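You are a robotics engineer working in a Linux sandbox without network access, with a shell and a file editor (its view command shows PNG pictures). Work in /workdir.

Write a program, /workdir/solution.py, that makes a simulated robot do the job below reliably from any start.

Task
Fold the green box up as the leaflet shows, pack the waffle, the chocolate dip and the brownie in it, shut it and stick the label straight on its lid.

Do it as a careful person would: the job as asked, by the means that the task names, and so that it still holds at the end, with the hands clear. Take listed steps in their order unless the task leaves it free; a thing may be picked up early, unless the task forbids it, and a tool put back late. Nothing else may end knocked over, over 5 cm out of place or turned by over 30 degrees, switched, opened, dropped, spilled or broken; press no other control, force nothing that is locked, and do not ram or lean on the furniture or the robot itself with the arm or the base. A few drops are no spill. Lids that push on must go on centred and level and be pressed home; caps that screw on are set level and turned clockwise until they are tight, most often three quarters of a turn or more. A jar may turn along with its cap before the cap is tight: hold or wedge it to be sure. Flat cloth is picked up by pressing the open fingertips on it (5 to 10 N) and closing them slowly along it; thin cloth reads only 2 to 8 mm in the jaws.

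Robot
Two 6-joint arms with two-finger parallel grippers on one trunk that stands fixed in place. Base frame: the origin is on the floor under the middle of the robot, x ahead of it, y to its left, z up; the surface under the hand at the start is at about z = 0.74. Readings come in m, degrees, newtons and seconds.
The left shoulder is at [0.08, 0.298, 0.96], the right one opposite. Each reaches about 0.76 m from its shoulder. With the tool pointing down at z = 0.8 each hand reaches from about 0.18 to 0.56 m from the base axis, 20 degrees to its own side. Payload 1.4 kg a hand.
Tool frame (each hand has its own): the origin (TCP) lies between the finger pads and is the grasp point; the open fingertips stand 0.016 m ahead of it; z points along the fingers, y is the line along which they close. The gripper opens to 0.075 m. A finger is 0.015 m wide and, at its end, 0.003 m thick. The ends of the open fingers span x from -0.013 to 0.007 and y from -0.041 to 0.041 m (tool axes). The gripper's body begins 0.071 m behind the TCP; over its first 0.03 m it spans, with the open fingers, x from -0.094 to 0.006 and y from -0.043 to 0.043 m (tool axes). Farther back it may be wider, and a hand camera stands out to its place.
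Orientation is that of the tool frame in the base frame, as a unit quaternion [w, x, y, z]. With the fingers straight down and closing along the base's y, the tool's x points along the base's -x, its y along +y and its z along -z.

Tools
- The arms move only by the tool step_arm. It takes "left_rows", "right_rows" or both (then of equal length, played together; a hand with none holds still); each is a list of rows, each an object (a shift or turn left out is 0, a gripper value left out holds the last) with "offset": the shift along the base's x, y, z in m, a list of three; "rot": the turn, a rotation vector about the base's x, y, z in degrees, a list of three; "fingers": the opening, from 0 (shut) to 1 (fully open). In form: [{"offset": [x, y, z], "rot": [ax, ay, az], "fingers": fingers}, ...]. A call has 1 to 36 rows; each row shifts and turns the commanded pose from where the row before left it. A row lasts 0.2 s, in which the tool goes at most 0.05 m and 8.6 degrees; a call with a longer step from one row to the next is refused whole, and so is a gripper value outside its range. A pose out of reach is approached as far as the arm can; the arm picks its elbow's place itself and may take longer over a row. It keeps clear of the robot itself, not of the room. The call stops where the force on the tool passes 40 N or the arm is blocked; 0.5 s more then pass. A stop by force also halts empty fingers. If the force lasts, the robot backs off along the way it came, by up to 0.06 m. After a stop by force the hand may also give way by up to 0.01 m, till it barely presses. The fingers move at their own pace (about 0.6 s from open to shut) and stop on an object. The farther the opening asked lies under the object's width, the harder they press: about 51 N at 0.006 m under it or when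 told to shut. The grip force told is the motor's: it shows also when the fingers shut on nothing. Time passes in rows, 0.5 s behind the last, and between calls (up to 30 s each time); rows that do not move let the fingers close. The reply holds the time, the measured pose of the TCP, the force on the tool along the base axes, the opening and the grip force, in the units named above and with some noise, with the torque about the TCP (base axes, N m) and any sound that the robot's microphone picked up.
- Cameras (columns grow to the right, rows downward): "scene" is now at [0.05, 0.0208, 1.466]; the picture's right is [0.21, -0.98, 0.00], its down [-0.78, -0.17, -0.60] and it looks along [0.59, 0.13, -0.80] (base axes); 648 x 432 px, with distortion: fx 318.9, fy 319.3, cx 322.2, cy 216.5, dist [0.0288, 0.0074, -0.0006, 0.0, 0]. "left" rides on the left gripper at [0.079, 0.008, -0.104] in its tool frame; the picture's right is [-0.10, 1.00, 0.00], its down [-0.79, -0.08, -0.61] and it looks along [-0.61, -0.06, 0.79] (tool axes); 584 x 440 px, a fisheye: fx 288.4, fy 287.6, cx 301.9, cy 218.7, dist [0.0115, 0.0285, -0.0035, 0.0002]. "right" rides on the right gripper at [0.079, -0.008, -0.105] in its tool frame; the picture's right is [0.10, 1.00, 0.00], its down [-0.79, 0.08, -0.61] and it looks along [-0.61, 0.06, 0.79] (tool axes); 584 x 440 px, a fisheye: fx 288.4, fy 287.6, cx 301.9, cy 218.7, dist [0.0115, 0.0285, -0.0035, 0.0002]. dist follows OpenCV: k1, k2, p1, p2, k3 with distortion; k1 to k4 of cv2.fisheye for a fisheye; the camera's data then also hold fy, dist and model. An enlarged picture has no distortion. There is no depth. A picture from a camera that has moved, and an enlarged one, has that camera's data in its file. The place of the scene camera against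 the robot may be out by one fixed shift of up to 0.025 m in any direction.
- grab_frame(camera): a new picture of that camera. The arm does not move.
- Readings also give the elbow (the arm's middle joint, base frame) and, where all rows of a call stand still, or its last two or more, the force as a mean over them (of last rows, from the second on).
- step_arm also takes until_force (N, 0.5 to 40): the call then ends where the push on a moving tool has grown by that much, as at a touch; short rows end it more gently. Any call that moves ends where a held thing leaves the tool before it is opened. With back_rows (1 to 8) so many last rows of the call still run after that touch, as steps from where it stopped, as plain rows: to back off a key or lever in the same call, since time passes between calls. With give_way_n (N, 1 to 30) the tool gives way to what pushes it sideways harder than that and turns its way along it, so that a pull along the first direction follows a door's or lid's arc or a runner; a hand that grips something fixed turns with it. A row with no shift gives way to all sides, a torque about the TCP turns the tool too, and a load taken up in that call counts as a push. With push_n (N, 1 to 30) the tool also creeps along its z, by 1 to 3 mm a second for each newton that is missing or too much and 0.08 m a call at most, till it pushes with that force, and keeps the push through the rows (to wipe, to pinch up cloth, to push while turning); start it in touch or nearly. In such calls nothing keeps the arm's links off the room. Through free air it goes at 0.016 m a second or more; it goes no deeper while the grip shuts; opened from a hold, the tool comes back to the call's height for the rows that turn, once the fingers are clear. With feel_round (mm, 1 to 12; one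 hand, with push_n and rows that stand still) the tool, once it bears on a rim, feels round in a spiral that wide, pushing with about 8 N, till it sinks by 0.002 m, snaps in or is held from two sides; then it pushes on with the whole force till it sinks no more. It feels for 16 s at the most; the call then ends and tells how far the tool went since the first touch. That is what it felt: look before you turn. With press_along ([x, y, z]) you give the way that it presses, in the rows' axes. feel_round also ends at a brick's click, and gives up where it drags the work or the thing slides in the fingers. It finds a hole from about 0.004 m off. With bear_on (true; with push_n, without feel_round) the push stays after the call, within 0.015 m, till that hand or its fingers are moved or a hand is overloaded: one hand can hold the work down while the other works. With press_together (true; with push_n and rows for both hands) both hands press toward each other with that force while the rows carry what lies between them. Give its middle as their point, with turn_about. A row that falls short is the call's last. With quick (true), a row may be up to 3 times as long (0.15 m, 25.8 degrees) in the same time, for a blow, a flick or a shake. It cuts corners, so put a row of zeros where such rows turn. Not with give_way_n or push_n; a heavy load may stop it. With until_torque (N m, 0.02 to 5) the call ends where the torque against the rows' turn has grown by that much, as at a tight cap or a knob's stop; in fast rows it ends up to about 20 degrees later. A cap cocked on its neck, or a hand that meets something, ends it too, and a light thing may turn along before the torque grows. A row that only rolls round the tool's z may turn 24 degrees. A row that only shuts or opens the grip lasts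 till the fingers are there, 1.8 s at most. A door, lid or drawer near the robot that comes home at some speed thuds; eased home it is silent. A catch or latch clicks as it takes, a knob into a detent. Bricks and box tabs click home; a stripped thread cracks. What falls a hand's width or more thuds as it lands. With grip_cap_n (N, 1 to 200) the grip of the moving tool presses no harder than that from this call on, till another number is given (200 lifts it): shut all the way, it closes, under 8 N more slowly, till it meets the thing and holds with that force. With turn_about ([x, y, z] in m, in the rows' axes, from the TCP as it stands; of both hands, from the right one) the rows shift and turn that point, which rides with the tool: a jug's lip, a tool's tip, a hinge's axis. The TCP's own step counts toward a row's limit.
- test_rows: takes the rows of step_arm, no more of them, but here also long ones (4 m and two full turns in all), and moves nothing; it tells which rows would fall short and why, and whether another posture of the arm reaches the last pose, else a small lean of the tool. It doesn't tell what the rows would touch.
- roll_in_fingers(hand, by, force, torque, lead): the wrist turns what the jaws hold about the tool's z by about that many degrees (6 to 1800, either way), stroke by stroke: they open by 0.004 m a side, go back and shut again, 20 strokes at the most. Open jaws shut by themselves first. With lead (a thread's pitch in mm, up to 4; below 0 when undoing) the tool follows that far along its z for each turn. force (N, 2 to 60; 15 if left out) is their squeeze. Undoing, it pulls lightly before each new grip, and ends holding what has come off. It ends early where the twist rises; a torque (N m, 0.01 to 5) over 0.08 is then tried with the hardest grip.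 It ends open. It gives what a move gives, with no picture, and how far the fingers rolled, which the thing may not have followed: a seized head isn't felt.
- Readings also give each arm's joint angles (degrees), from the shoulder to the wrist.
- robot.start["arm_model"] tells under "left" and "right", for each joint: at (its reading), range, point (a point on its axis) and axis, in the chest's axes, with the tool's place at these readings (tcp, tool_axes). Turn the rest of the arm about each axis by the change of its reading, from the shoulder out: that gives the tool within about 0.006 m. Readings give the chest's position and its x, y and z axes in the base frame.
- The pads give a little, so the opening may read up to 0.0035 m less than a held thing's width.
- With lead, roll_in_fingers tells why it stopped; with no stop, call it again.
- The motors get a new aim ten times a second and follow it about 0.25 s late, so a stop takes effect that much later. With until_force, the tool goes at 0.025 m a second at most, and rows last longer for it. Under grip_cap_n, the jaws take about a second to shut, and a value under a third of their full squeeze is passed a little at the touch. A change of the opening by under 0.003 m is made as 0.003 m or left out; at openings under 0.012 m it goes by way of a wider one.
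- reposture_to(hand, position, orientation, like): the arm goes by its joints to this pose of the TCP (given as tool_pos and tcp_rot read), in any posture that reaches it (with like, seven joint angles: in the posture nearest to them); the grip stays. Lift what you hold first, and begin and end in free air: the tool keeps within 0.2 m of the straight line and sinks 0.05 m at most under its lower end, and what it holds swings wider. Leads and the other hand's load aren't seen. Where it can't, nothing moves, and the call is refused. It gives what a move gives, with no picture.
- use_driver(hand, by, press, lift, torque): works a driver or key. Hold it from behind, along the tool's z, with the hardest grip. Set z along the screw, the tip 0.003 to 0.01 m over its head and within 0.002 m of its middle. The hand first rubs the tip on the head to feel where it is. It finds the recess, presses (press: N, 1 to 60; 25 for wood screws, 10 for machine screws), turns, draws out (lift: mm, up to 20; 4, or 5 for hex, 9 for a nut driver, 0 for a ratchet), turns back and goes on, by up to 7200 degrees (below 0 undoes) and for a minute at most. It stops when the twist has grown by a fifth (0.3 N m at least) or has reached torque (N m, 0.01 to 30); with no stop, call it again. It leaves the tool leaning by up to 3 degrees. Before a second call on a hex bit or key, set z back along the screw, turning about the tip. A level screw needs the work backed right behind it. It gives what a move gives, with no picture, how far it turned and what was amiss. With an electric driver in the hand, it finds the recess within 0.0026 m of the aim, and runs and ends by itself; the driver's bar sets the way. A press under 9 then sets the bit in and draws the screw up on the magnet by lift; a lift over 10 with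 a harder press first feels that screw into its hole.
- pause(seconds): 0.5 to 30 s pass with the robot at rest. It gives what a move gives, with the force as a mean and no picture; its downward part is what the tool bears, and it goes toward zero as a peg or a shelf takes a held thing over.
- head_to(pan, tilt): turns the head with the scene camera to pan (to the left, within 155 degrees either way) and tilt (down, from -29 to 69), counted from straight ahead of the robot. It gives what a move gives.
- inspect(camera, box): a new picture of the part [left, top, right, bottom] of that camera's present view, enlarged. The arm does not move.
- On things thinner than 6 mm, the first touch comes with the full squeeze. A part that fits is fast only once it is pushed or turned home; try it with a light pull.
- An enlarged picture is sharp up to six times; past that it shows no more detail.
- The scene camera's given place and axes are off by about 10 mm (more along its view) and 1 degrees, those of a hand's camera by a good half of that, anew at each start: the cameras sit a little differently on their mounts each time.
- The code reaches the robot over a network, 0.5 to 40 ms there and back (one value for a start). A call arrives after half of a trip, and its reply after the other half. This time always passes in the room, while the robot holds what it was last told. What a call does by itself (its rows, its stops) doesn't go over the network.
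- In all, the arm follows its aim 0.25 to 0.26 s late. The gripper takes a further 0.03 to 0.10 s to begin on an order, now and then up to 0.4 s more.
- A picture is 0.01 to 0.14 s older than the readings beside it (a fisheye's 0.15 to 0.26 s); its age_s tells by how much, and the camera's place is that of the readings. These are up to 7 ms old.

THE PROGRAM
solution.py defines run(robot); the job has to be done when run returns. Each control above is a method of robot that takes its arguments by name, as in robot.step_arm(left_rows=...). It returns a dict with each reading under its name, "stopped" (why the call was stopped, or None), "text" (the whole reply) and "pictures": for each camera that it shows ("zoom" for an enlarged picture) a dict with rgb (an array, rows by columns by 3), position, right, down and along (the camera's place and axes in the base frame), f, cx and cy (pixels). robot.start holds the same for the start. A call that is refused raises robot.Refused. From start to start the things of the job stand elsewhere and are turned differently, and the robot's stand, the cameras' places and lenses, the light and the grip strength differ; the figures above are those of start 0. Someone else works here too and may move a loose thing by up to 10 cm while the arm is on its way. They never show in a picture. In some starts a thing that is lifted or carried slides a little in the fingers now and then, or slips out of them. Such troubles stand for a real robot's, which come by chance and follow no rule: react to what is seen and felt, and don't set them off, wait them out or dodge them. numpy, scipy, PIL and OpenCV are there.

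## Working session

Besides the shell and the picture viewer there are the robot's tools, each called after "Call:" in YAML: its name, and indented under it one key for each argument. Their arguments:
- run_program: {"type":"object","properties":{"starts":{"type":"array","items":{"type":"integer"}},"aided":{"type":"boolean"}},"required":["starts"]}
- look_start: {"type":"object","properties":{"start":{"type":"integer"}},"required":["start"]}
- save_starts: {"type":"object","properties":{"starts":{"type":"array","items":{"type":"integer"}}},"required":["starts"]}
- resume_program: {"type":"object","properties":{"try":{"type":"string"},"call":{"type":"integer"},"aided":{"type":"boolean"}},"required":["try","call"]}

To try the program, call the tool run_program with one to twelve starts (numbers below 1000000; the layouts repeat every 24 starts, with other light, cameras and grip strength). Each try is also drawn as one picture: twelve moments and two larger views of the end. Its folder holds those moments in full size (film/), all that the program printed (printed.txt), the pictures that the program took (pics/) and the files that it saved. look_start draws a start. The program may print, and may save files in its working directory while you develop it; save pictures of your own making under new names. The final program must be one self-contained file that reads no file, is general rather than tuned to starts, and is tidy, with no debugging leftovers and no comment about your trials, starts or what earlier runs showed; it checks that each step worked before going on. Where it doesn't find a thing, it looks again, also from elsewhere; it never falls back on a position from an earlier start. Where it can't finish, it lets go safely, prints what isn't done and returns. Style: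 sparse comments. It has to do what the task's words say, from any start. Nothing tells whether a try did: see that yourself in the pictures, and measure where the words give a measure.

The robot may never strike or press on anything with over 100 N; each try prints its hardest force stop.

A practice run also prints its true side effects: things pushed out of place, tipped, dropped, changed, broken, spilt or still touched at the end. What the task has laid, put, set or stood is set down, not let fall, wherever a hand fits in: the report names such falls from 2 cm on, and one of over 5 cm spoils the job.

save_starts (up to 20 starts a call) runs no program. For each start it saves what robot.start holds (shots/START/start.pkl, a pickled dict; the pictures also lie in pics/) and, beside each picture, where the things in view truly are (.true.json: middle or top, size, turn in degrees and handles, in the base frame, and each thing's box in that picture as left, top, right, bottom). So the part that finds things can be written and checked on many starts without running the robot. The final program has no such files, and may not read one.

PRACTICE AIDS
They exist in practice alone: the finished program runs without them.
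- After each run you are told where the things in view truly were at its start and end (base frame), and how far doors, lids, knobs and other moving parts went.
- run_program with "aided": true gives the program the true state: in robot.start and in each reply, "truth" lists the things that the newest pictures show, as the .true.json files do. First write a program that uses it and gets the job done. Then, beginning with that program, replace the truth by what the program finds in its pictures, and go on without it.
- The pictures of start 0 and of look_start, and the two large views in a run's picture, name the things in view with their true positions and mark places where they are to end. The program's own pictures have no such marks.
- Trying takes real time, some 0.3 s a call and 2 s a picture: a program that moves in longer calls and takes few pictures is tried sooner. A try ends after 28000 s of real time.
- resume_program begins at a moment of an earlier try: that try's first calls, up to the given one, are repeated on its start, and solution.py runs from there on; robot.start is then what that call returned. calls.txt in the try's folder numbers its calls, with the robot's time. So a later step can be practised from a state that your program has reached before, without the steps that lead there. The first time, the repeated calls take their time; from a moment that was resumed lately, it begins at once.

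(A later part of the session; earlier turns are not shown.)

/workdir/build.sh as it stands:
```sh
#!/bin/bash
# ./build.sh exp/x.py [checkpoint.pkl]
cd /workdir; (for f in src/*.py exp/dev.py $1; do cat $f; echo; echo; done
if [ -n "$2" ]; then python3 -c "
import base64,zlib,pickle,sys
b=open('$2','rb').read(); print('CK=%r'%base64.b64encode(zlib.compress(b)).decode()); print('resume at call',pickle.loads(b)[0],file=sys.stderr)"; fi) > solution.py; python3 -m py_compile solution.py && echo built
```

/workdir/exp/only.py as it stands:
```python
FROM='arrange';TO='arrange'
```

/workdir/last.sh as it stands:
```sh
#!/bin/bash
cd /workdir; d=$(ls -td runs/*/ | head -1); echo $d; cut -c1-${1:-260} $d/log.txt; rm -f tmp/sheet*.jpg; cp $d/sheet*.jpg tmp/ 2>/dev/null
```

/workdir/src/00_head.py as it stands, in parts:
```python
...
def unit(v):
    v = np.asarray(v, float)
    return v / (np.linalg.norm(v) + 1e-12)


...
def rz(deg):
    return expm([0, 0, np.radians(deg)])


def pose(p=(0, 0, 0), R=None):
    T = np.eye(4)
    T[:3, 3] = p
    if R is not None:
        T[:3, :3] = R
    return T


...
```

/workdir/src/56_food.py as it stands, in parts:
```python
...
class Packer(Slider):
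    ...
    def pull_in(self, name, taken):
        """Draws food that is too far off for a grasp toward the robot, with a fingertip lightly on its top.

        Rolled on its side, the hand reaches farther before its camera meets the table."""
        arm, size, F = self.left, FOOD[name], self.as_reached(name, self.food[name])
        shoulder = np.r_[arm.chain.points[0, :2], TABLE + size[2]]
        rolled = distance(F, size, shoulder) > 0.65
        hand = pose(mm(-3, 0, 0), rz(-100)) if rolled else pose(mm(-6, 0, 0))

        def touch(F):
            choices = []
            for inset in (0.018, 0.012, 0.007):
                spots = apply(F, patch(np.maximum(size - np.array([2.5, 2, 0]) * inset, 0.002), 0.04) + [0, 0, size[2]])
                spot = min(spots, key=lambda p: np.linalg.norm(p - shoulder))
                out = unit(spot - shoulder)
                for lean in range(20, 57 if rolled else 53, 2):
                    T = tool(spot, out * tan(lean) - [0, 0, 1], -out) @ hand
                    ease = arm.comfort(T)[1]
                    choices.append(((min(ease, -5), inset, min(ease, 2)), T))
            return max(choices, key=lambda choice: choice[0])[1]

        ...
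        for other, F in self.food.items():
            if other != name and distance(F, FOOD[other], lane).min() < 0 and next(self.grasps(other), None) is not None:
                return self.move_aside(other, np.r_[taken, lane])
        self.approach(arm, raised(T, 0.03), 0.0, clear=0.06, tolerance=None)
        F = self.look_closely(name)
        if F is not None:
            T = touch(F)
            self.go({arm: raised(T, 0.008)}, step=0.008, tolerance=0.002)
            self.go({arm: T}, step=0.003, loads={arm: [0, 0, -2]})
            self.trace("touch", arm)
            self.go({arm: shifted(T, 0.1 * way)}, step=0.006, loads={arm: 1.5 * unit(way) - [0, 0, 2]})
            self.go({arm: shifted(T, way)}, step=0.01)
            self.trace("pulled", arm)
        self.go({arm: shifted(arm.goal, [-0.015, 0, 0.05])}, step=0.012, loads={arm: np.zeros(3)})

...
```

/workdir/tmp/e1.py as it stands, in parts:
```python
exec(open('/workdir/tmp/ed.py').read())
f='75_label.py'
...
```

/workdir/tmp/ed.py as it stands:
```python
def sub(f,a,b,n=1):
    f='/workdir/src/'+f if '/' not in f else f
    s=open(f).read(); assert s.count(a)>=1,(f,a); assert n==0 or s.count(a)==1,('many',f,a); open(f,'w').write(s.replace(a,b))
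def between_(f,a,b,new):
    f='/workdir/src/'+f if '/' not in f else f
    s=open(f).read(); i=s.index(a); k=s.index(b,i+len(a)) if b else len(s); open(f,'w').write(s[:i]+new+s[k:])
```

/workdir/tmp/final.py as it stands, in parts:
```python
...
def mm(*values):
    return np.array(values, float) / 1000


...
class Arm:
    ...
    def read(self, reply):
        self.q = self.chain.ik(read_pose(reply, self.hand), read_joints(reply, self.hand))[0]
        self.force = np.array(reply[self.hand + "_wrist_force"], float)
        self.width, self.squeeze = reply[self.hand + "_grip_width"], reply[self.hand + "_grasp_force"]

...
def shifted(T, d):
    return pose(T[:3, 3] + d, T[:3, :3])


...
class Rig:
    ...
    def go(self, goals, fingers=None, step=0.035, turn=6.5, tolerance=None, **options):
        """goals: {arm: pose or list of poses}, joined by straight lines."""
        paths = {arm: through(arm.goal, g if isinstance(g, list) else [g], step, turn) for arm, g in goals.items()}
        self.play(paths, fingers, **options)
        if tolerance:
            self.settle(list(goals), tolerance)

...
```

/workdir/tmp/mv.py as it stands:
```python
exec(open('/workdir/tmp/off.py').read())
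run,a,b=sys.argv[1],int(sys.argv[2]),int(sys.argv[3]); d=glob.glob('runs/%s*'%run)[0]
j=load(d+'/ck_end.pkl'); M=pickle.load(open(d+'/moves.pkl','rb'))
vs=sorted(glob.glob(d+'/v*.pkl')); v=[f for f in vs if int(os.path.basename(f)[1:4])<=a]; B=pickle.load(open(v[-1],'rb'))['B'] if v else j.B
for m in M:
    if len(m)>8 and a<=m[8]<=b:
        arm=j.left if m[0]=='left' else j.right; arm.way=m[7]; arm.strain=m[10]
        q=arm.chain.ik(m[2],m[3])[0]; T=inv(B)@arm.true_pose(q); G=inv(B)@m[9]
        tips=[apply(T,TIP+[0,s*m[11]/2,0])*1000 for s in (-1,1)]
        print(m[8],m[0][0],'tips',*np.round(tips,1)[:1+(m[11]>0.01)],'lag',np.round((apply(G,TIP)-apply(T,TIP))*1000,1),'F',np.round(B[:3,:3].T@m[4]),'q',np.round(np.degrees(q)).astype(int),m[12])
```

```bash
cd /workdir && cp final_092.py solution.py; ./last.sh 200; OMP_NUM_THREADS=1 python3 tmp/mv.py 095_start183 155 200
```

```text
runs/095_start183/
[154] == arrange cpu 1
[157] aim left [-5.9 -2.6 -3.9] 0.76
[159] close waffle 0.68 [ 2.  3. -2.] -5.2
[166] touch w[803, 197, 749],79,t0 c[379, 448, 748],-86,t0 b[294, 381, 748],167,t0 l[388, -398, 815],-96,t0 l tip [-142.5  351.8   20.9] err [-0.6 -2.2  2.1] F [-0. -6.  3.] g0.1 w0
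[168] pulled w[801, 197, 749],78,t0 c[379, 448, 748],-86,t0 b[294, 381, 748],167,t0 l[388, -398, 815],-96,t0 l tip [-207.3   44.2    7.2] err [  3.1 -14.9 -11.6] F [ 0.  2. -2.] g0.1 w0
[171] look  [418, 42] -89   2160/20 
[172] survey c[371, 444],-3 e6/-0 b[287, 377],167 e5/0 w[788, 203],81 e8/-3 l[387, -394],-97 e2/1 packed
[176] dragged [4. 4.] box [0.423, 0.044, 0.742] -90 tilt 0 |  
[177] dragged [3. 3.] box [0.424, 0.045, 0.742] -90 tilt 0 |  
[181] look  [419, 46] -90   2142/21 
[182] survey c[371, 444],-3 e6/-0 b[287, 378],167 e5/1 w[788, 203],81 e8/-2 l[387, -394],-97 e2/1 packed
[185] aim left [-1.1  1.3  1.6] 0.24
[187] close waffle 0.72 [ 7.  0. -0.] -2.1
[195] touch w[801, 197, 749],78,t0 c[379, 448, 748],-86,t0 b[294, 381, 748],167,t0 l[388, -398, 815],-96,t0 l tip [-121.1  359.5   21.5] err [-1.5 -1.9  2.8] F [-1. -9.  2.] g0.1 w0
[197] pulled w[799, 197, 749],76,t0 c[379, 448, 748],-86,t0 b[294, 381, 748],167,t0 l[388, -398, 815],-96,t0 l tip [-270.    76.     6.6] err [  4.3 -12.4 -12.2] F [ 0.  2. -2.] g0.0 w0
[200] look  [420, 46] -90   2166/26 
[201] survey c[371, 444],-3 e6/-0 b[287, 378],167 e5/1 w[792, 202],84 e2/-7 l[387, -394],-97 e2/1 packed
[204] close waffle 0.71 [-4.  4.  1.] -5.1
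[209] touch w[799, 196, 748],76,t0 c[379, 448, 748],-86,t0 b[294, 381, 748],167,t0 l[388, -398, 815],-96,t0 l tip [-122.1  358.9   19.5] err [ 1.3 -1.   0.8] F [ 0. -2.  4.] g0.0 w0
[211] pulled w[798, 196, 749],75,t0 c[379, 448, 748],-86,t0 b[294, 381, 748],167,t0 l[388, -398, 815],-96,t0 l tip [-238.6   58.2    5.8] err [  2.9 -11.7 -12.9] F [ 1.  2. -2.] g0.1 w0
[214] look  [419, 46] -89   2176/17 
[215] survey c[371, 444],-3 e6/-0 b[287, 377],167 e5/0 w[786, 203],78 e8/-2 l[387, -394],-97 e2/1 packed
[218] aim left [-0.2 -2.5 -4.1] 0.39
[220] close waffle 0.70 [ 9. -2.  5.] 6.5
[223] touch w[798, 196, 748],75,t0 c[379, 448, 748],-86,t0 b[294, 381, 748],167,t0 l[388, -398, 815],-96,t0 l tip [-122.  366.   20.] err [-0.5  1.7  1.3] F [-0. -5.  3.] g0.1 w0
[225] pulled w[548, 320, 748],22,t0 c[379, 448, 748],-86,t0 b[294, 381, 748],167,t0 l[388, -398, 815],-96,t0 l tip [-269.1   94.3   21.4] err [-0.3 -2.   2.7] F [ 0.  2. -0.] g0.0 w0
[229] aim left [2.5 2.2 8.9] 0.99
[230] look  [418, 46] -89   2169/12 
[231] survey c[371, 444],-3 e6/-0 b[287, 378],167 e5/1 w[537, 320],18 e2/4 l[387, -394],-96 e2/1 packed
[234] aim left [-2.3  0.9 -2.5] 0.23
[236] close waffle 0.77 [ 0.  3. -4.] 4.3
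[248] gripped waffle w[542, 318, 749],22,t0 c[379, 448, 748],-86,t0 b[294, 381, 748],167,t0 l[388, -398, 815],-96,t0 l tip [-275.9  124.3    2.8] err [-0.5  0.8  0.5] F [-0.  2. -1.] g4.3 w47
[255] set down w[499, 386, 749],18,t0 c[379, 448, 748],-86,t0 b[294, 381, 748],167,t0 l[388, -398, 815],-96,t0 l tip [-344.2   80.4    3.1] err [0.6 0.8 1.7] F [ 0. -1.  3.] g4.4 w47
[259] look  [418, 46] -89   2184/12 
[260] survey c[371, 444],-3 e6/-0 b[287, 378],167 e5/1 w[494, 383],18 e6/1 l[387, -394],-97 e2/1 packed
[260] CKPT arrange call 260
[260] DONE
[261] end box [0.422, 0.044, 0.742] -90 tilt 0 |  
[261] things w[499, 386, 749],18,t0 c[379, 448, 748],-86,t0 b[294, 381, 748],167,t0 l[388, -398, 815],-96,t0
[261] CKPT end call 261
155 l tips [-181.1  378.6   96.4] lag [-7.7 -1.3 -7.5] F [ 1. -6. -0.] q [ 1 77 34 13 85 97]  oF1
156 l tips [-187.5  364.3   64.6] lag [-1.3 12.9 24.3] F [-0. -0.  1.] q [ 1 77 39 14 86 99]  oF1
157 l tips [-187.5  375.9  108.4] lag [ -1.3   1.3 -19.5] F [ 0.  0. -1.] q [ 0 74 39 12 85 98]  oF1
158 l tips [-187.7  379.3   61. ] lag [ -1.1  -1.9 -12.2] F [-1. -5.  1.] q [ 1 81 34 10 85 99]  oF2
160 l tips [-121.4  370.2   38.8] lag [  2.4  -3.2 -12. ] F [-1. -6.  2.] q [ 6 84 33  8 85 99]  oF1
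161 l tips [-119.8  372.    30.5] lag [ 0.7 -5.  -3.8] F [-2. -7.  2.] q [ 6 86 30  8 85 99]  oF0
162 l tips [-119.8  366.6   20. ] lag [0.8 0.4 6.7] F [ 1.  8. -2.] q [ 6 86 32  8 85 99]  oF1
163 l tips [-119.8  365.4   20.9] lag [0.8 1.6 5.8] F [ 1.  8. -2.] q [ 6 85 33  8 85 99]  oF1
164 l tips [-120.1  365.3   22.3] lag [1.  1.7 4.4] F [-1. -2. -2.] q [ 6 85 33  9 85 99]  oF1
165 l tips [-120.   367.4   27.7] lag [ 1.  -0.4 -1. ] F [ 0. -1. -2.] q [ 6 85 32  9 85 99]  oF1
166 l tips [-119.8  364.8   20.9] lag [ 0.7  2.2 -2.1] F [-1. -6.  3.] q [ 6 85 34  8 86 99]  oF1
167 l tips [-123.3  328.4    3.1] lag [-4.2  9.5 15.6] F [ 2.  7. -0.] q [ 6 75 57 -4 85 98]  oF1
168 l tips [-200.7   61.1    7.2] lag [-2.3 15.  11.6] F [ 1.  2. -2.] q [ -4  40 144 -52  77  92]  oF1
169 l tips [-203.    61.4   76.6] lag [-0.3 -0.4 -7.8] F [ 1.  2. -1.] q [ -5  24 148 -46  76  92]  oF1
170 l tips [-420.9 -165.3  236.7] lag [-6.1 -5.4 -4.6] F [ 2. -1. -1.] q [-41   7  94  80  87 -15]  oF1
173 l tips [-170.9   47.7   27.6] lag [ 0.3 -0.3 -2.6] F [-0. -0.  1.] q [ 4 45 88 39 72  6]  oF1
173 r tips [180.9 -59.3  21.7] lag [-2.2 12.4  3.3] F [1. 0. 1.] q [ 17  38 104  37  70  15]  oF1
174 l tips [-170.2   46.3    5.7] lag [-0.4  1.1 -5.7] F [-0.  0.  1.] q [ 4 47 90 35 72  6]  oF3
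174 r tips [178.6 -50.2   0.4] lag [ 0.1  3.3 -0.4] F [1. 1. 2.] q [ 17  42 104  32  70  15]  oF1
175 l tips [-172.6   45.1    0.7] lag [ 1.9  2.3 -0.7] F [-0.  3. 13.] q [ 4 48 91 34 72  6]  oF16
175 r tips [179.9 -49.7  -0.4] lag [-1.2  2.8  0.4] F [ 1. -1. 16.] q [ 16  42 104  31  71  15]  oF14
176 l tips [-178.6   46.6    1. ] lag [-1.7  4.  -1. ] F [ 4. -4. 10.] q [ 3 48 90 35 72  5]  oF9
176 r tips [175.3 -49.6   0.1] lag [-4.   2.1 -0.1] F [ 4. -1.  8.] q [ 17  41 104  31  71  16]  oF11
177 l tips [-179.8   47.6    0.7] lag [-1.7  6.1 -0.7] F [ 5. -6. 11.] q [ 3 49 88 37 72  4]  oF15
177 r tips [173.8 -48.8  -0.3] lag [-5.7  2.9  0.3] F [ 5. -3. 13.] q [ 17  42 103  31  71  16]  oF13
178 l tips [-178.    50.3   34.3] lag [-1.8 -2.7 -3.5] F [ 1.  0. -1.] q [ 3 45 86 42 71  5]  oF1
178 r tips [172.4 -44.6  30.2] lag [ 1.4 -4.2 -0.5] F [-1. -0. -1.] q [ 17  37 103  36  71  15]  oF1
179 l tips [-425.7 -171.6  239.8] lag [-2.3  0.1 -7.5] F [ 1.  1. -1.] q [-42   6  94  80  88 -17]  oF3
179 r tips [ 512.4 -187.4  231.8] lag [0.5 1.3 0.4] F [-2. -2. -2.] q [-43   5  98  78  87 -19]  oF1
183 l tips [-113.9  358.5   96.5] lag [ 0.4 -1.1 -8.7] F [-1. -6. -0.] q [ 6 74 38 14 84 97]  oF4
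184 l tips [-116.5  348.4   71.3] lag [ 3.   9.  16.6] F [-2. -4.  0.] q [ 6 75 40 16 85 99]  oF3
185 l tips [-115.   364.2  110.3] lag [  1.5  -6.8 -22.4] F [ 1.  7. -1.] q [ 6 74 36 15 84 98]  oF3
186 l tips [-116.   358.    51.4] lag [ 0.7 -0.2 -2.7] F [-1. -8.  2.] q [ 7 80 36 13 86 99]  oF3
188 l tips [-116.3  364.2   31.1] lag [-0.1 -0.4 -4.3] F [-1. -6.  2.] q [ 6 83 35  8 86 99]  oF3
189 l tips [-114.8  367.6   33.4] lag [-1.5 -3.8 -6.6] F [-1. -3.  1.] q [ 6 84 35  6 85 99]  oF3
190 l tips [-115.7  363.    20.7] lag [-0.6  0.9  6.1] F [-0. -2.  1.] q [ 6 85 35  7 85 99]  oF3
191 l tips [-115.7  361.9   18.7] lag [-0.7  2.   8.1] F [ 0.  7. -1.] q [ 6 84 36  6 85 99]  oF2
192 l tips [-115.7  363.1   21.2] lag [-0.6  0.8  5.6] F [ 0.  1. -3.] q [ 6 84 35  7 85 99]  oF3
193 l tips [-115.3  361.8   20.5] lag [-1.   2.1  6.3] F [-0.  3. -2.] q [ 6 84 35  7 85 99]  oF3
194 l tips [-116.   362.    22.3] lag [-0.3  1.9  4.4] F [ 1.  4. -2.] q [ 6 84 35  7 85 99]  oF4
195 l tips [-117.8  362.    21.5] lag [ 1.5  1.9 -2.8] F [-1. -9.  2.] q [ 6 84 35  8 86 99]  oF3
196 l tips [-129.5  328.8    3.3] lag [-2.5  7.9 15.4] F [ 1.  6. -2.] q [ 5 75 57 -4 84 98]  oF2
197 l tips [-269.5   80.     6.6] lag [-4.2 12.5 12.2] F [ 0.  2. -2.] q [-16  42 136 -45  69  84]  oF3
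198 l tips [-271.3   79.6   73.5] lag [-2.7 -2.1 -4.8] F [ 0.  1. -2.] q [-17  28 139 -38  66  83]  oF2
199 l tips [-419.3 -166.5  237.6] lag [-7.6 -4.2 -5.5] F [-1.  2.  2.] q [-41   6  95  79  88 -15]  oF1
```

```bash
cd /workdir && grep -hE "^\[[0-9]+\] (touch|pulled) " runs/08[6-9]_start*/log.txt runs/094_start*/log.txt | sed -E 's/ l\[[^ ]* [^ ]* [^ ]*//' | cut -c1-190 | head -40; sed -n 1,60p src/55_slide.py
```

```text
[139] touch w[751, 227, 749],80,t0 c[397, 430, 748],-89,t0 b[294, 381, 748],167,t0 l tip [-161.9  303.    20.6] err [-0.6 -2.9 -0.2] F [-0. -6.  2.] g0.0 w0
[141] pulled w[545, 348, 748],79,t0 c[397, 430, 748],-89,t0 b[294, 381, 748],167,t0 l tip [-279.8   85.1   18.3] err [-1.3 -0.6 -2.4] F [1. 3. 1.] g0.0 w0
[493] touch w[705, 260, 748],-69,t0 c[458, 418, 748],37,t0 b[374, 356, 748],44,t0 l tip [-159.5  312.9   16.1] err [-3.1 -3.4 -1.5] F [1. 0. 7.] g38.3 w0
[495] pulled w[545, 288, 748],-68,t0 c[458, 418, 748],37,t0 b[374, 356, 748],44,t0 l tip [-251.   157.    17.7] err [ 0.6 -4.1 -0.6] F [3. 3. 3.] g37.6 w0
[213] touch w[723, 314, 748],55,t0 c[428, 489, 748],120,t0 b[379, 396, 748],29,t0 l tip [-221.3  263.    18.8] err [-0.5 -2.9 -0.9] F [-0. -7.  3.] g0.1 w1
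[215] pulled w[541, 364, 748],53,t0 c[428, 489, 748],120,t0 b[379, 396, 748],29,t0 l tip [-269.3   74.2   17.7] err [ 0.9 -3.9 -2.1] F [0. 3. 2.] g0.1 w1
[133] touch w[747, 226, 747],78,t0 c[398, 431, 748],-88,t0 b[294, 381, 748],167,t0 l tip [-153.1  300.2   21.7] err [-0.5 -0.7  1.2] F [0. 2. 4.] g0.1 w0
[135] pulled w[541, 350, 748],75,t0 c[398, 431, 748],-88,t0 b[294, 381, 748],167,t0 l tip [-273.6   78.9   18.5] err [ 0.8 -2.  -2. ] F [0. 4. 1.] g0.1 w0
[110] touch w[607, 261, 747],-84,t0 c[423, 411, 748],-85,t0 b[274, 312, 748],22,t0 l tip [-254.4  314.6   15.9] err [-1.6 -4.5 -2.5] F [-0.  3.  4.] g0.0 w0
[112] pulled w[510, 280, 748],-81,t0 c[423, 411, 748],-85,t0 b[274, 312, 748],22,t0 l tip [-288.3  219.3   16. ] err [ 0.4 -8.7 -2.5] F [2. 4. 1.] g0.1 w0
[281] touch w[723, 314, 748],55,t0 c[428, 489, 748],120,t0 b[382, 394, 748],27,t0 l tip [-231.3  270.2   15.9] err [-0.2  1.8 -3.9] F [-1.  3.  4.] g13.6 w0
[283] pulled w[537, 352, 748],51,t0 c[428, 489, 748],120,t0 b[382, 394, 748],27,t0 l tip [-268.4   80.7   17.9] err [ 2.8  1.4 -1.9] F [-0.  3.  3.] g13.6 w0
[123] touch w[746, 226, 748],78,t0 c[398, 412, 748],-89,t0 b[294, 381, 748],167,t0 l tip [-154.5  299.4   22.7] err [ 1.  -1.3  2.1] F [ 0. -3.  4.] g21.8 w0
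[125] pulled w[539, 356, 748],79,t0 c[398, 412, 748],-89,t0 b[294, 381, 748],167,t0 l tip [-277.9   79.1   19.9] err [-0.9 -1.7 -0.7] F [1. 3. 1.] g21.5 w0
[147] touch w[673, 312, 749],-83,t0 c[385, 373, 748],-85,t0 b[274, 312, 748],22,t0 l tip [-312.2  237.3   19.8] err [-0.3 -3.1  0.6] F [ 1. -2.  1.] g15.5 w0
[149] pulled w[518, 315, 747],-78,t0 c[385, 373, 748],-85,t0 b[274, 312, 748],22,t0 l tip [-309.3   76.    16.7] err [ 0.4 -3.2 -2.5] F [-0.  4.  2.] g14.9 w0
[564] touch w[737, 215, 748],39,t0 c[388, 410, 748],-15,t0 b[490, 481, 748],60,t0 l tip [-76.  273.1  14.9] err [-4.9 -5.1 -4.5] F [3. 2. 0.] g46.0 w0
[566] pulled w[526, 332, 748],36,t0 c[388, 410, 748],-15,t0 b[490, 481, 748],60,t0 l tip [-272.8  127.5   19.1] err [-3.9 -7.7 -3.1] F [2. 2. 1.] g45.5 w0
[518] touch w[764, 314, 748],56,t0 c[402, 512, 748],-163,t0 b[426, 326, 748],17,t0 l tip [-138.3  335.9   15.2] err [-2.1 -5.2 -4.8] F [2. 3. 2.] g15.5 w0
[520] pulled w[536, 424, 748],52,t0 c[402, 512, 748],-163,t0 b[426, 326, 748],17,t0 l tip [-338.1  171.5   22.8] err [-0.5 -9.5 -0.6] F [1. 3. 1.] g15.6 w0
[567] touch w[803, 197, 748],79,t0 c[379, 448, 748],-86,t0 b[294, 381, 748],167,t0 l tip [-16.6 350.   24. ] err [-0.8 -2.   1. ] F [1. 1. 4.] g45.8 w0
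[569] pulled w[803, 197, 749],79,t0 c[379, 448, 748],-86,t0 b[294, 381, 748],167,t0 l tip [-271.4  120.1   10.3] err [ -7.  -20.6 -14.1] F [ 1.  2. -2.] g46.2 w0
[650] touch w[804, 197, 748],79,t0 c[379, 448, 748],-86,t0 b[294, 381, 748],167,t0 l tip [-14.4 352.4  24.2] err [-1.  -1.9  1.2] F [-1. -1.  4.] g45.6 w0
[652] pulled w[804, 197, 749],79,t0 c[379, 448, 748],-86,t0 b[294, 381, 748],167,t0 l tip [-263.2  129.2   10.2] err [ -3.  -17.3 -14.1] F [ 1.  3. -2.] g46.0 w0
[704] touch w[804, 197, 749],79,t0 c[379, 448, 748],-86,t0 b[294, 381, 748],167,t0 l tip [-16.4 351.1  25.8] err [-1.1 -4.3  2.8] F [-1. -1.  3.] g45.9 w0
[706] pulled w[804, 197, 749],79,t0 c[379, 448, 748],-86,t0 b[294, 381, 748],167,t0 l tip [-273.   127.    11.5] err [ -8.2 -19.4 -12.9] F [ 1.  2. -2.] g45.9 w0
[726] touch w[804, 197, 748],79,t0 c[379, 448, 748],-86,t0 b[294, 381, 748],167,t0 l tip [-19.1 347.3  23.6] err [-2.6 -5.7  0.5] F [-0.  0.  4.] g45.6 w0
[728] pulled w[804, 197, 749],79,t0 c[379, 448, 748],-86,t0 b[294, 381, 748],167,t0 l tip [-272.   122.8   10.3] err [ -8.4 -20.4 -14.1] F [ 1.  3. -2.] g45.5 w0
[830] touch w[804, 197, 748],79,t0 c[379, 448, 748],-86,t0 b[294, 381, 748],167,t0 l tip [-17.1 354.3  25.5] err [-1.6 -1.7  2.4] F [ 0. -0.  4.] g46.0 w0
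[832] pulled w[804, 197, 749],79,t0 c[379, 448, 748],-86,t0 b[294, 381, 748],167,t0 l tip [-270.3  130.8   11. ] err [ -8.4 -18.7 -13.4] F [ 1.  2. -2.] g46.2 w0
# ---------------------------------------------------------------- sliding the blank

HUB = mm(0, 45, 0)
# Near the panels' corners the table holds the blank least against a fingertip that presses on it.
SPOTS = mm(*[(s * u, v, 0) for s in (-1, 1) for u, v in (
    (88, -117), (90, -61), (90, 61), (82, 130), (76, 249), (175, 46), (175, -46), (128, 92), (128, -92), (120, 195))])


class Slider(Watcher):
    def to_feeder(self, P):
        return np.minimum(distance(self.feeder, FEEDER, P), distance(self.feeder @ LABEL_ON_FEEDER, LABEL, P))

    def pressing(self, arm, point):
        ahead = np.interp(point[0], [0.31, 0.42], [-0.25, 0.1])
        return arm.eased(tool(point, (ahead, 0.3 * arm.side, -1), (-1, 0, 0)), np.array([0, -1.0, 0]))

    def drag_paths(self, route):
        """The hands' paths for two spots of the blank, well apart, that they can follow along this route."""
        tracks = np.array([apply(B, SPOTS) for B in [self.B] + through(self.B, route, 0.01, 3)])
        P = box_points(np.eye(4), self.angles)
        crowded = (np.linalg.norm((P[P[:, 2] > 0.008, None] - SPOTS)[..., :2], axis=-1) < 0.06).any(0)
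        costs = []
        for arm in self.arms:
            reach = np.linalg.norm(tracks[..., :2] - arm.chain.points[0, :2], axis=-1)
            costs.append((np.maximum(reach - 0.43, 0) + 5 * np.maximum(max(0.31, self.table_front + 0.025) - tracks[..., 0], 0)
                          + 5 * np.maximum(0.1 - self.to_feeder(tracks), 0)).max(0) + self.tried + crowded)
        apart = tracks[:, :, None] - tracks[:, None]
        cost = (costs[0][:, None] + costs[1] + 3 * np.maximum(0.15 - apart[..., 1].min(0), 0)
                - 0.3 * np.minimum(np.linalg.norm(apart[0], axis=-1), 0.3))
        chosen = list(np.unravel_index(cost.argmin(), cost.shape))
        self.tried[chosen] += 0.008
        return {arm: [self.pressing(arm, point) for point in tracks[:, k]] for arm, k in zip(self.arms, chosen)}

    def drag(self, paths):
        """Presses two fingertips on the card and takes them along these paths."""
        first = {arm: path[0] for arm, path in paths.items()}
        self.play({arm: self.transit(arm, lifted(arm.goal, 0.1), raised(T, 0.1)) + [raised(T, 0.06), raised(T, 0.025)]
                   for arm, T in first.items()}, 0.0, grip_cap_n=200)
        self.go(first, step=0.006)
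        down = np.array([0, 0, -12.0])
        self.bear({arm: down for arm in self.arms}, 3)
        start = {arm: -arm.lag * [1, 1, 0] for arm in self.arms}
        lead = dict(start)
        count = len(paths[self.left])
        for k in [*range(1, count, 6), *[count - 1] * 3]:
            self.play({arm: [shifted(T, lead[arm]) for T in path[k:k + 6]] + [shifted(path[k:k + 6][-1], lead[arm])] for arm, path in paths.items()},
                      loads={arm: down + 3.5 * unit(apply(path[k], TIP) - apply(path[k - 1], TIP)) for arm, path in paths.items()})
            late = {arm: (arm.lag - lead[arm] + start[arm]) * [1, 1, 0] for arm in self.arms}
            self.trace("dragged %s" % np.round([1000 * np.linalg.norm(v) for v in late.values()]))
            lead = {arm: np.clip(lead[arm] + 0.8 * late[arm], -0.03, 0.03) for arm in self.arms}
            worst = max(np.linalg.norm(v) for v in late.values())
            if worst > 0.031 or k + 6 >= count and worst < 0.003:
                break
        self.play({arm: [arm.T] * 3 + [raised(arm.T, dz) for dz in (0.01, 0.03)] for arm in self.arms},
                  loads={arm: np.zeros(3) for arm in self.arms})
```

```bash
cd /workdir && python3 - <<'E'
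exec(open('/workdir/tmp/ed.py').read())
sub('56_food.py','''        Rolled on its side, the hand reaches farther before its camera meets the table."""''','''        Rolled on its side, the hand reaches farther before its camera meets the table, but has to press harder."""''')
sub('56_food.py','''        hand = pose(mm(-3, 0, 0), rz(-100)) if rolled else pose(mm(-6, 0, 0))
''','''        hand, press = (pose(mm(-3, 0, 0), rz(-100)), 3.3) if rolled else (pose(mm(-6, 0, 0)), 2)
''')
sub('56_food.py','for inset in (0.018, 0.012, 0.007):','for inset in (0.024, 0.018, 0.012, 0.007)[not rolled:]:')
sub('56_food.py','loads={arm: [0, 0, -2]})','loads={arm: [0, 0, -press]})')
sub('56_food.py','''1.5 * unit(way) - [0, 0, 2]})
            self.go({arm: shifted(T, way)}, step=0.01)''','''0.75 * press * unit(way) - [0, 0, press]})
            self.go({arm: shifted(T, way)}, step=0.01, loads={arm: 1.5 * unit(way) - [0, 0, 2]})''')
E
./build.sh "exp/eye.py exp/only.py" runs/094_start183/ck_arrange.pkl
```

```text
builtresume at call 154
```

Call:
resume_program:
  try: "094_start183"
  call: 154
  aided: true

```text
start 183: the program ran to its end; ended at 307 s after 69 calls; force stops 0; side effects: none; picture: runs/096_start183/film.png
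truly, at the start (base frame, m): green box middle [0.461, -0.039, 0.741], turned -118.0 degrees; waffle middle [0.745, 0.226, 0.749], turned 78.0 degrees; green box inside top [0.465, -0.041, 0.743], turned -118.0 degrees; chocolate dip middle [0.415, 0.287, 0.748], turned -85.0 degrees; brownie middle [0.294, 0.381, 0.748], turned 167.0 degrees; label middle [0.388, -0.398, 0.815], turned -96.0 degrees; label feeder middle [0.425, -0.402, 0.777], turned -96.0 degrees; green box left front ear middle [0.438, 0.118, 0.741], turned to -0.0 degrees (shut 90.0, open 0.0); green box left inner wall middle [0.56, 0.148, 0.741], turned to 0.0 degrees (shut 90.0, open 0.0); green box left wall top middle [0.543, 0.116, 0.741], turned to 0.0 degrees (shut 90.0, open 0.0); green box left outer wall middle [0.526, 0.083, 0.741], turned to 0.0 degrees (shut 90.0, open 0.0); green box front wall middle [0.377, 0.006, 0.741], turned to 0.0 degrees (shut 90.0, open 0.0); green box right inner wall middle [0.363, -0.226, 0.741], turned to 0.0 degrees (shut 90.0, open 0.0); green box right wall top middle [0.38, -0.193, 0.741], turned to 0.0 degrees (shut 90.0, open 0.0); green box left back ear middle [0.604, 0.03, 0.741], turned to 0.0 degrees (shut 90.0, open 0.0); green box right outer wall middle [0.397, -0.16, 0.741], turned to 0.0 degrees (shut 90.0, open 0.0)
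truly, at the end (base frame, m): green box middle [0.423, 0.045, 0.742], turned -91.0 degrees; waffle middle [0.479, 0.404, 0.749], turned 99.0 degrees; green box inside top [0.427, 0.045, 0.743], turned -91.0 degrees; chocolate dip middle [0.379, 0.448, 0.748], turned -86.0 degrees; brownie middle [0.294, 0.381, 0.748], turned 167.0 degrees; label middle [0.388, -0.398, 0.815], turned -96.0 degrees; label feeder middle [0.425, -0.402, 0.777], turned -96.0 degrees; green box left inner wall middle [0.425, 0.256, 0.742], turned to 0.1 degrees (shut 90.0, open 0.0); green box left wall top middle [0.425, 0.22, 0.742], turned to -0.1 degrees (shut 90.0, open 0.0); green box left front ear middle [0.33, 0.173, 0.742], turned to 0.0 degrees (shut 90.0, open 0.0); green box left outer wall middle [0.424, 0.182, 0.742], turned to 0.0 degrees (shut 90.0, open 0.0); green box right inner wall middle [0.42, -0.167, 0.742], turned to 0.1 degrees (shut 90.0, open 0.0)
truly, parts that move: green box left front ear turns from 90 (shut) to 0 (open) degrees: -0 at the start, -0 to -0 on the way, 0 at the end; green box left inner wall turns from 90 (shut) to 0 (open) degrees: 0 at the start, 0 to 0.2 on the way, 0.1 at the end; green box left wall top turns from 90 (shut) to 0 (open) degrees: 0 at the start, -0.2 to 0 on the way, -0.1 at the end; green box left outer wall turns from 90 (shut) to 0 (open) degrees: 0 at the start, 0 to 0 on the way, 0 at the end; green box front wall turns from 90 (shut) to 0 (open) degrees: 0 at the start, 0 to 0 on the way, 0 at the end; green box right inner wall turns from 90 (shut) to 0 (open) degrees: 0 at the start, 0 to 0.1 on the way, 0.1 at the end; green box right wall top turns from 90 (shut) to 0 (open) degrees: 0 at the start, -0.1 to 0.3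 on the way, -0.1 at the end; green box left back ear turns from 90 (shut) to 0 (open) degrees: 0 at the start, 0 to 0 on the way, 0 at the end
```

```bash
cd /workdir && cp final_092.py solution.py; ./last.sh 200
```

```text
runs/096_start183/
[154] == arrange cpu 0
[157] aim left [-6.5 -3.4 -7.7] 1.06
[159] close waffle 0.64 [-1.  3. -4.] -5.2
[162] touch w[804, 197, 748],79,t0 c[379, 448, 748],-86,t0 b[294, 381, 748],167,t0 l[388, -398, 815],-96,t0 l tip [-148.3  358.3   19.5] err [0.  0.  0.7] F [-0. -8.  6.] g0.1 w0
[164] pulled w[501, 288, 748],98,t0 c[379, 448, 748],-86,t0 b[294, 381, 748],167,t0 l[388, -398, 815],-96,t0 l tip [-222.8   51.3   21.4] err [ 1.9 -6.7  2.6] F [ 0.  1. -2.] g0.0 w0
[168] aim left [ 1.5 -1.1  8.9] 1.27
[169] look  [378, 16] -81   2154/8 
[170] survey c[371, 444],-3 e6/-0 b[287, 378],167 e5/1 w[490, 290],101 e2/-5 l[387, -394],-97 e2/1 packed
[173] aim left [ 0.2  0.3 -2.6] 0.54
[175] close waffle 0.77 [ 2.  4. -1.] -4.6
[185] gripped waffle w[495, 287, 749],95,t1 c[379, 448, 748],-86,t0 b[294, 381, 748],167,t0 l[388, -398, 815],-96,t0 l tip [-256.7  153.4    1.4] err [-0.7 -3.8 -0.4] F [1. 3. 1.] g4.2 w47
[193] set down w[479, 404, 749],99,t0 c[379, 448, 748],-86,t0 b[294, 381, 748],167,t0 l[388, -398, 815],-96,t0 l tip [-374.8  156.1    3.2] err [ 0.6 -1.2  1.8] F [ 1. -5.  3.] g4.7 w47
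[197] look  [378, 16] -81   1969/27 
[198] survey c[371, 444],-3 e6/-0 b[287, 378],167 e5/1 w[468, 403],100 e6/-1 l[387, -394],-97 e2/1 packed
[202] dragged [19. 14.] box [0.406, 0.037, 0.742] -87 tilt 0 |  
[203] dragged [5. 8.] box [0.414, 0.041, 0.742] -89 tilt 0 |  
[204] dragged [4. 8.] box [0.414, 0.041, 0.742] -89 tilt 0 |  
[205] dragged [2. 7.] box [0.415, 0.041, 0.742] -90 tilt 0 |  
[209] look  [411, 43] -89   2139/25 
[210] survey c[371, 444],-3 e6/-0 b[287, 378],167 e5/1 w[468, 403],100 e6/-1 l[387, -394],-97 e2/1 packed
[214] dragged [8. 6.] box [0.422, 0.045, 0.742] -91 tilt 0 |  
[215] dragged [7. 5.] box [0.423, 0.045, 0.742] -91 tilt 0 |  
[216] dragged [7. 5.] box [0.423, 0.045, 0.742] -91 tilt 0 |  
[217] dragged [6. 5.] box [0.423, 0.045, 0.742] -91 tilt 0 |  
[221] look  [419, 46] -90   2160/20 
[222] survey c[371, 444],-3 e6/-0 b[287, 378],167 e5/1 w[468, 403],100 e6/-1 l[387, -394],-97 e2/1 packed
[222] CKPT arrange call 222
[222] DONE
[223] end box [0.423, 0.045, 0.742] -91 tilt 0 |  
[223] things w[479, 404, 749],99,t0 c[379, 448, 748],-86,t0 b[294, 381, 748],167,t0 l[388, -398, 815],-96,t0
[223] CKPT end call 223
```

```bash
cd /workdir && sed -i 's/rz(-100)), 3.3) if rolled/rz(-100)), 3.1) if rolled/' src/56_food.py
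cp -r src src_bak_097 && ./build.sh exp/eye.py
```

```text
built
```

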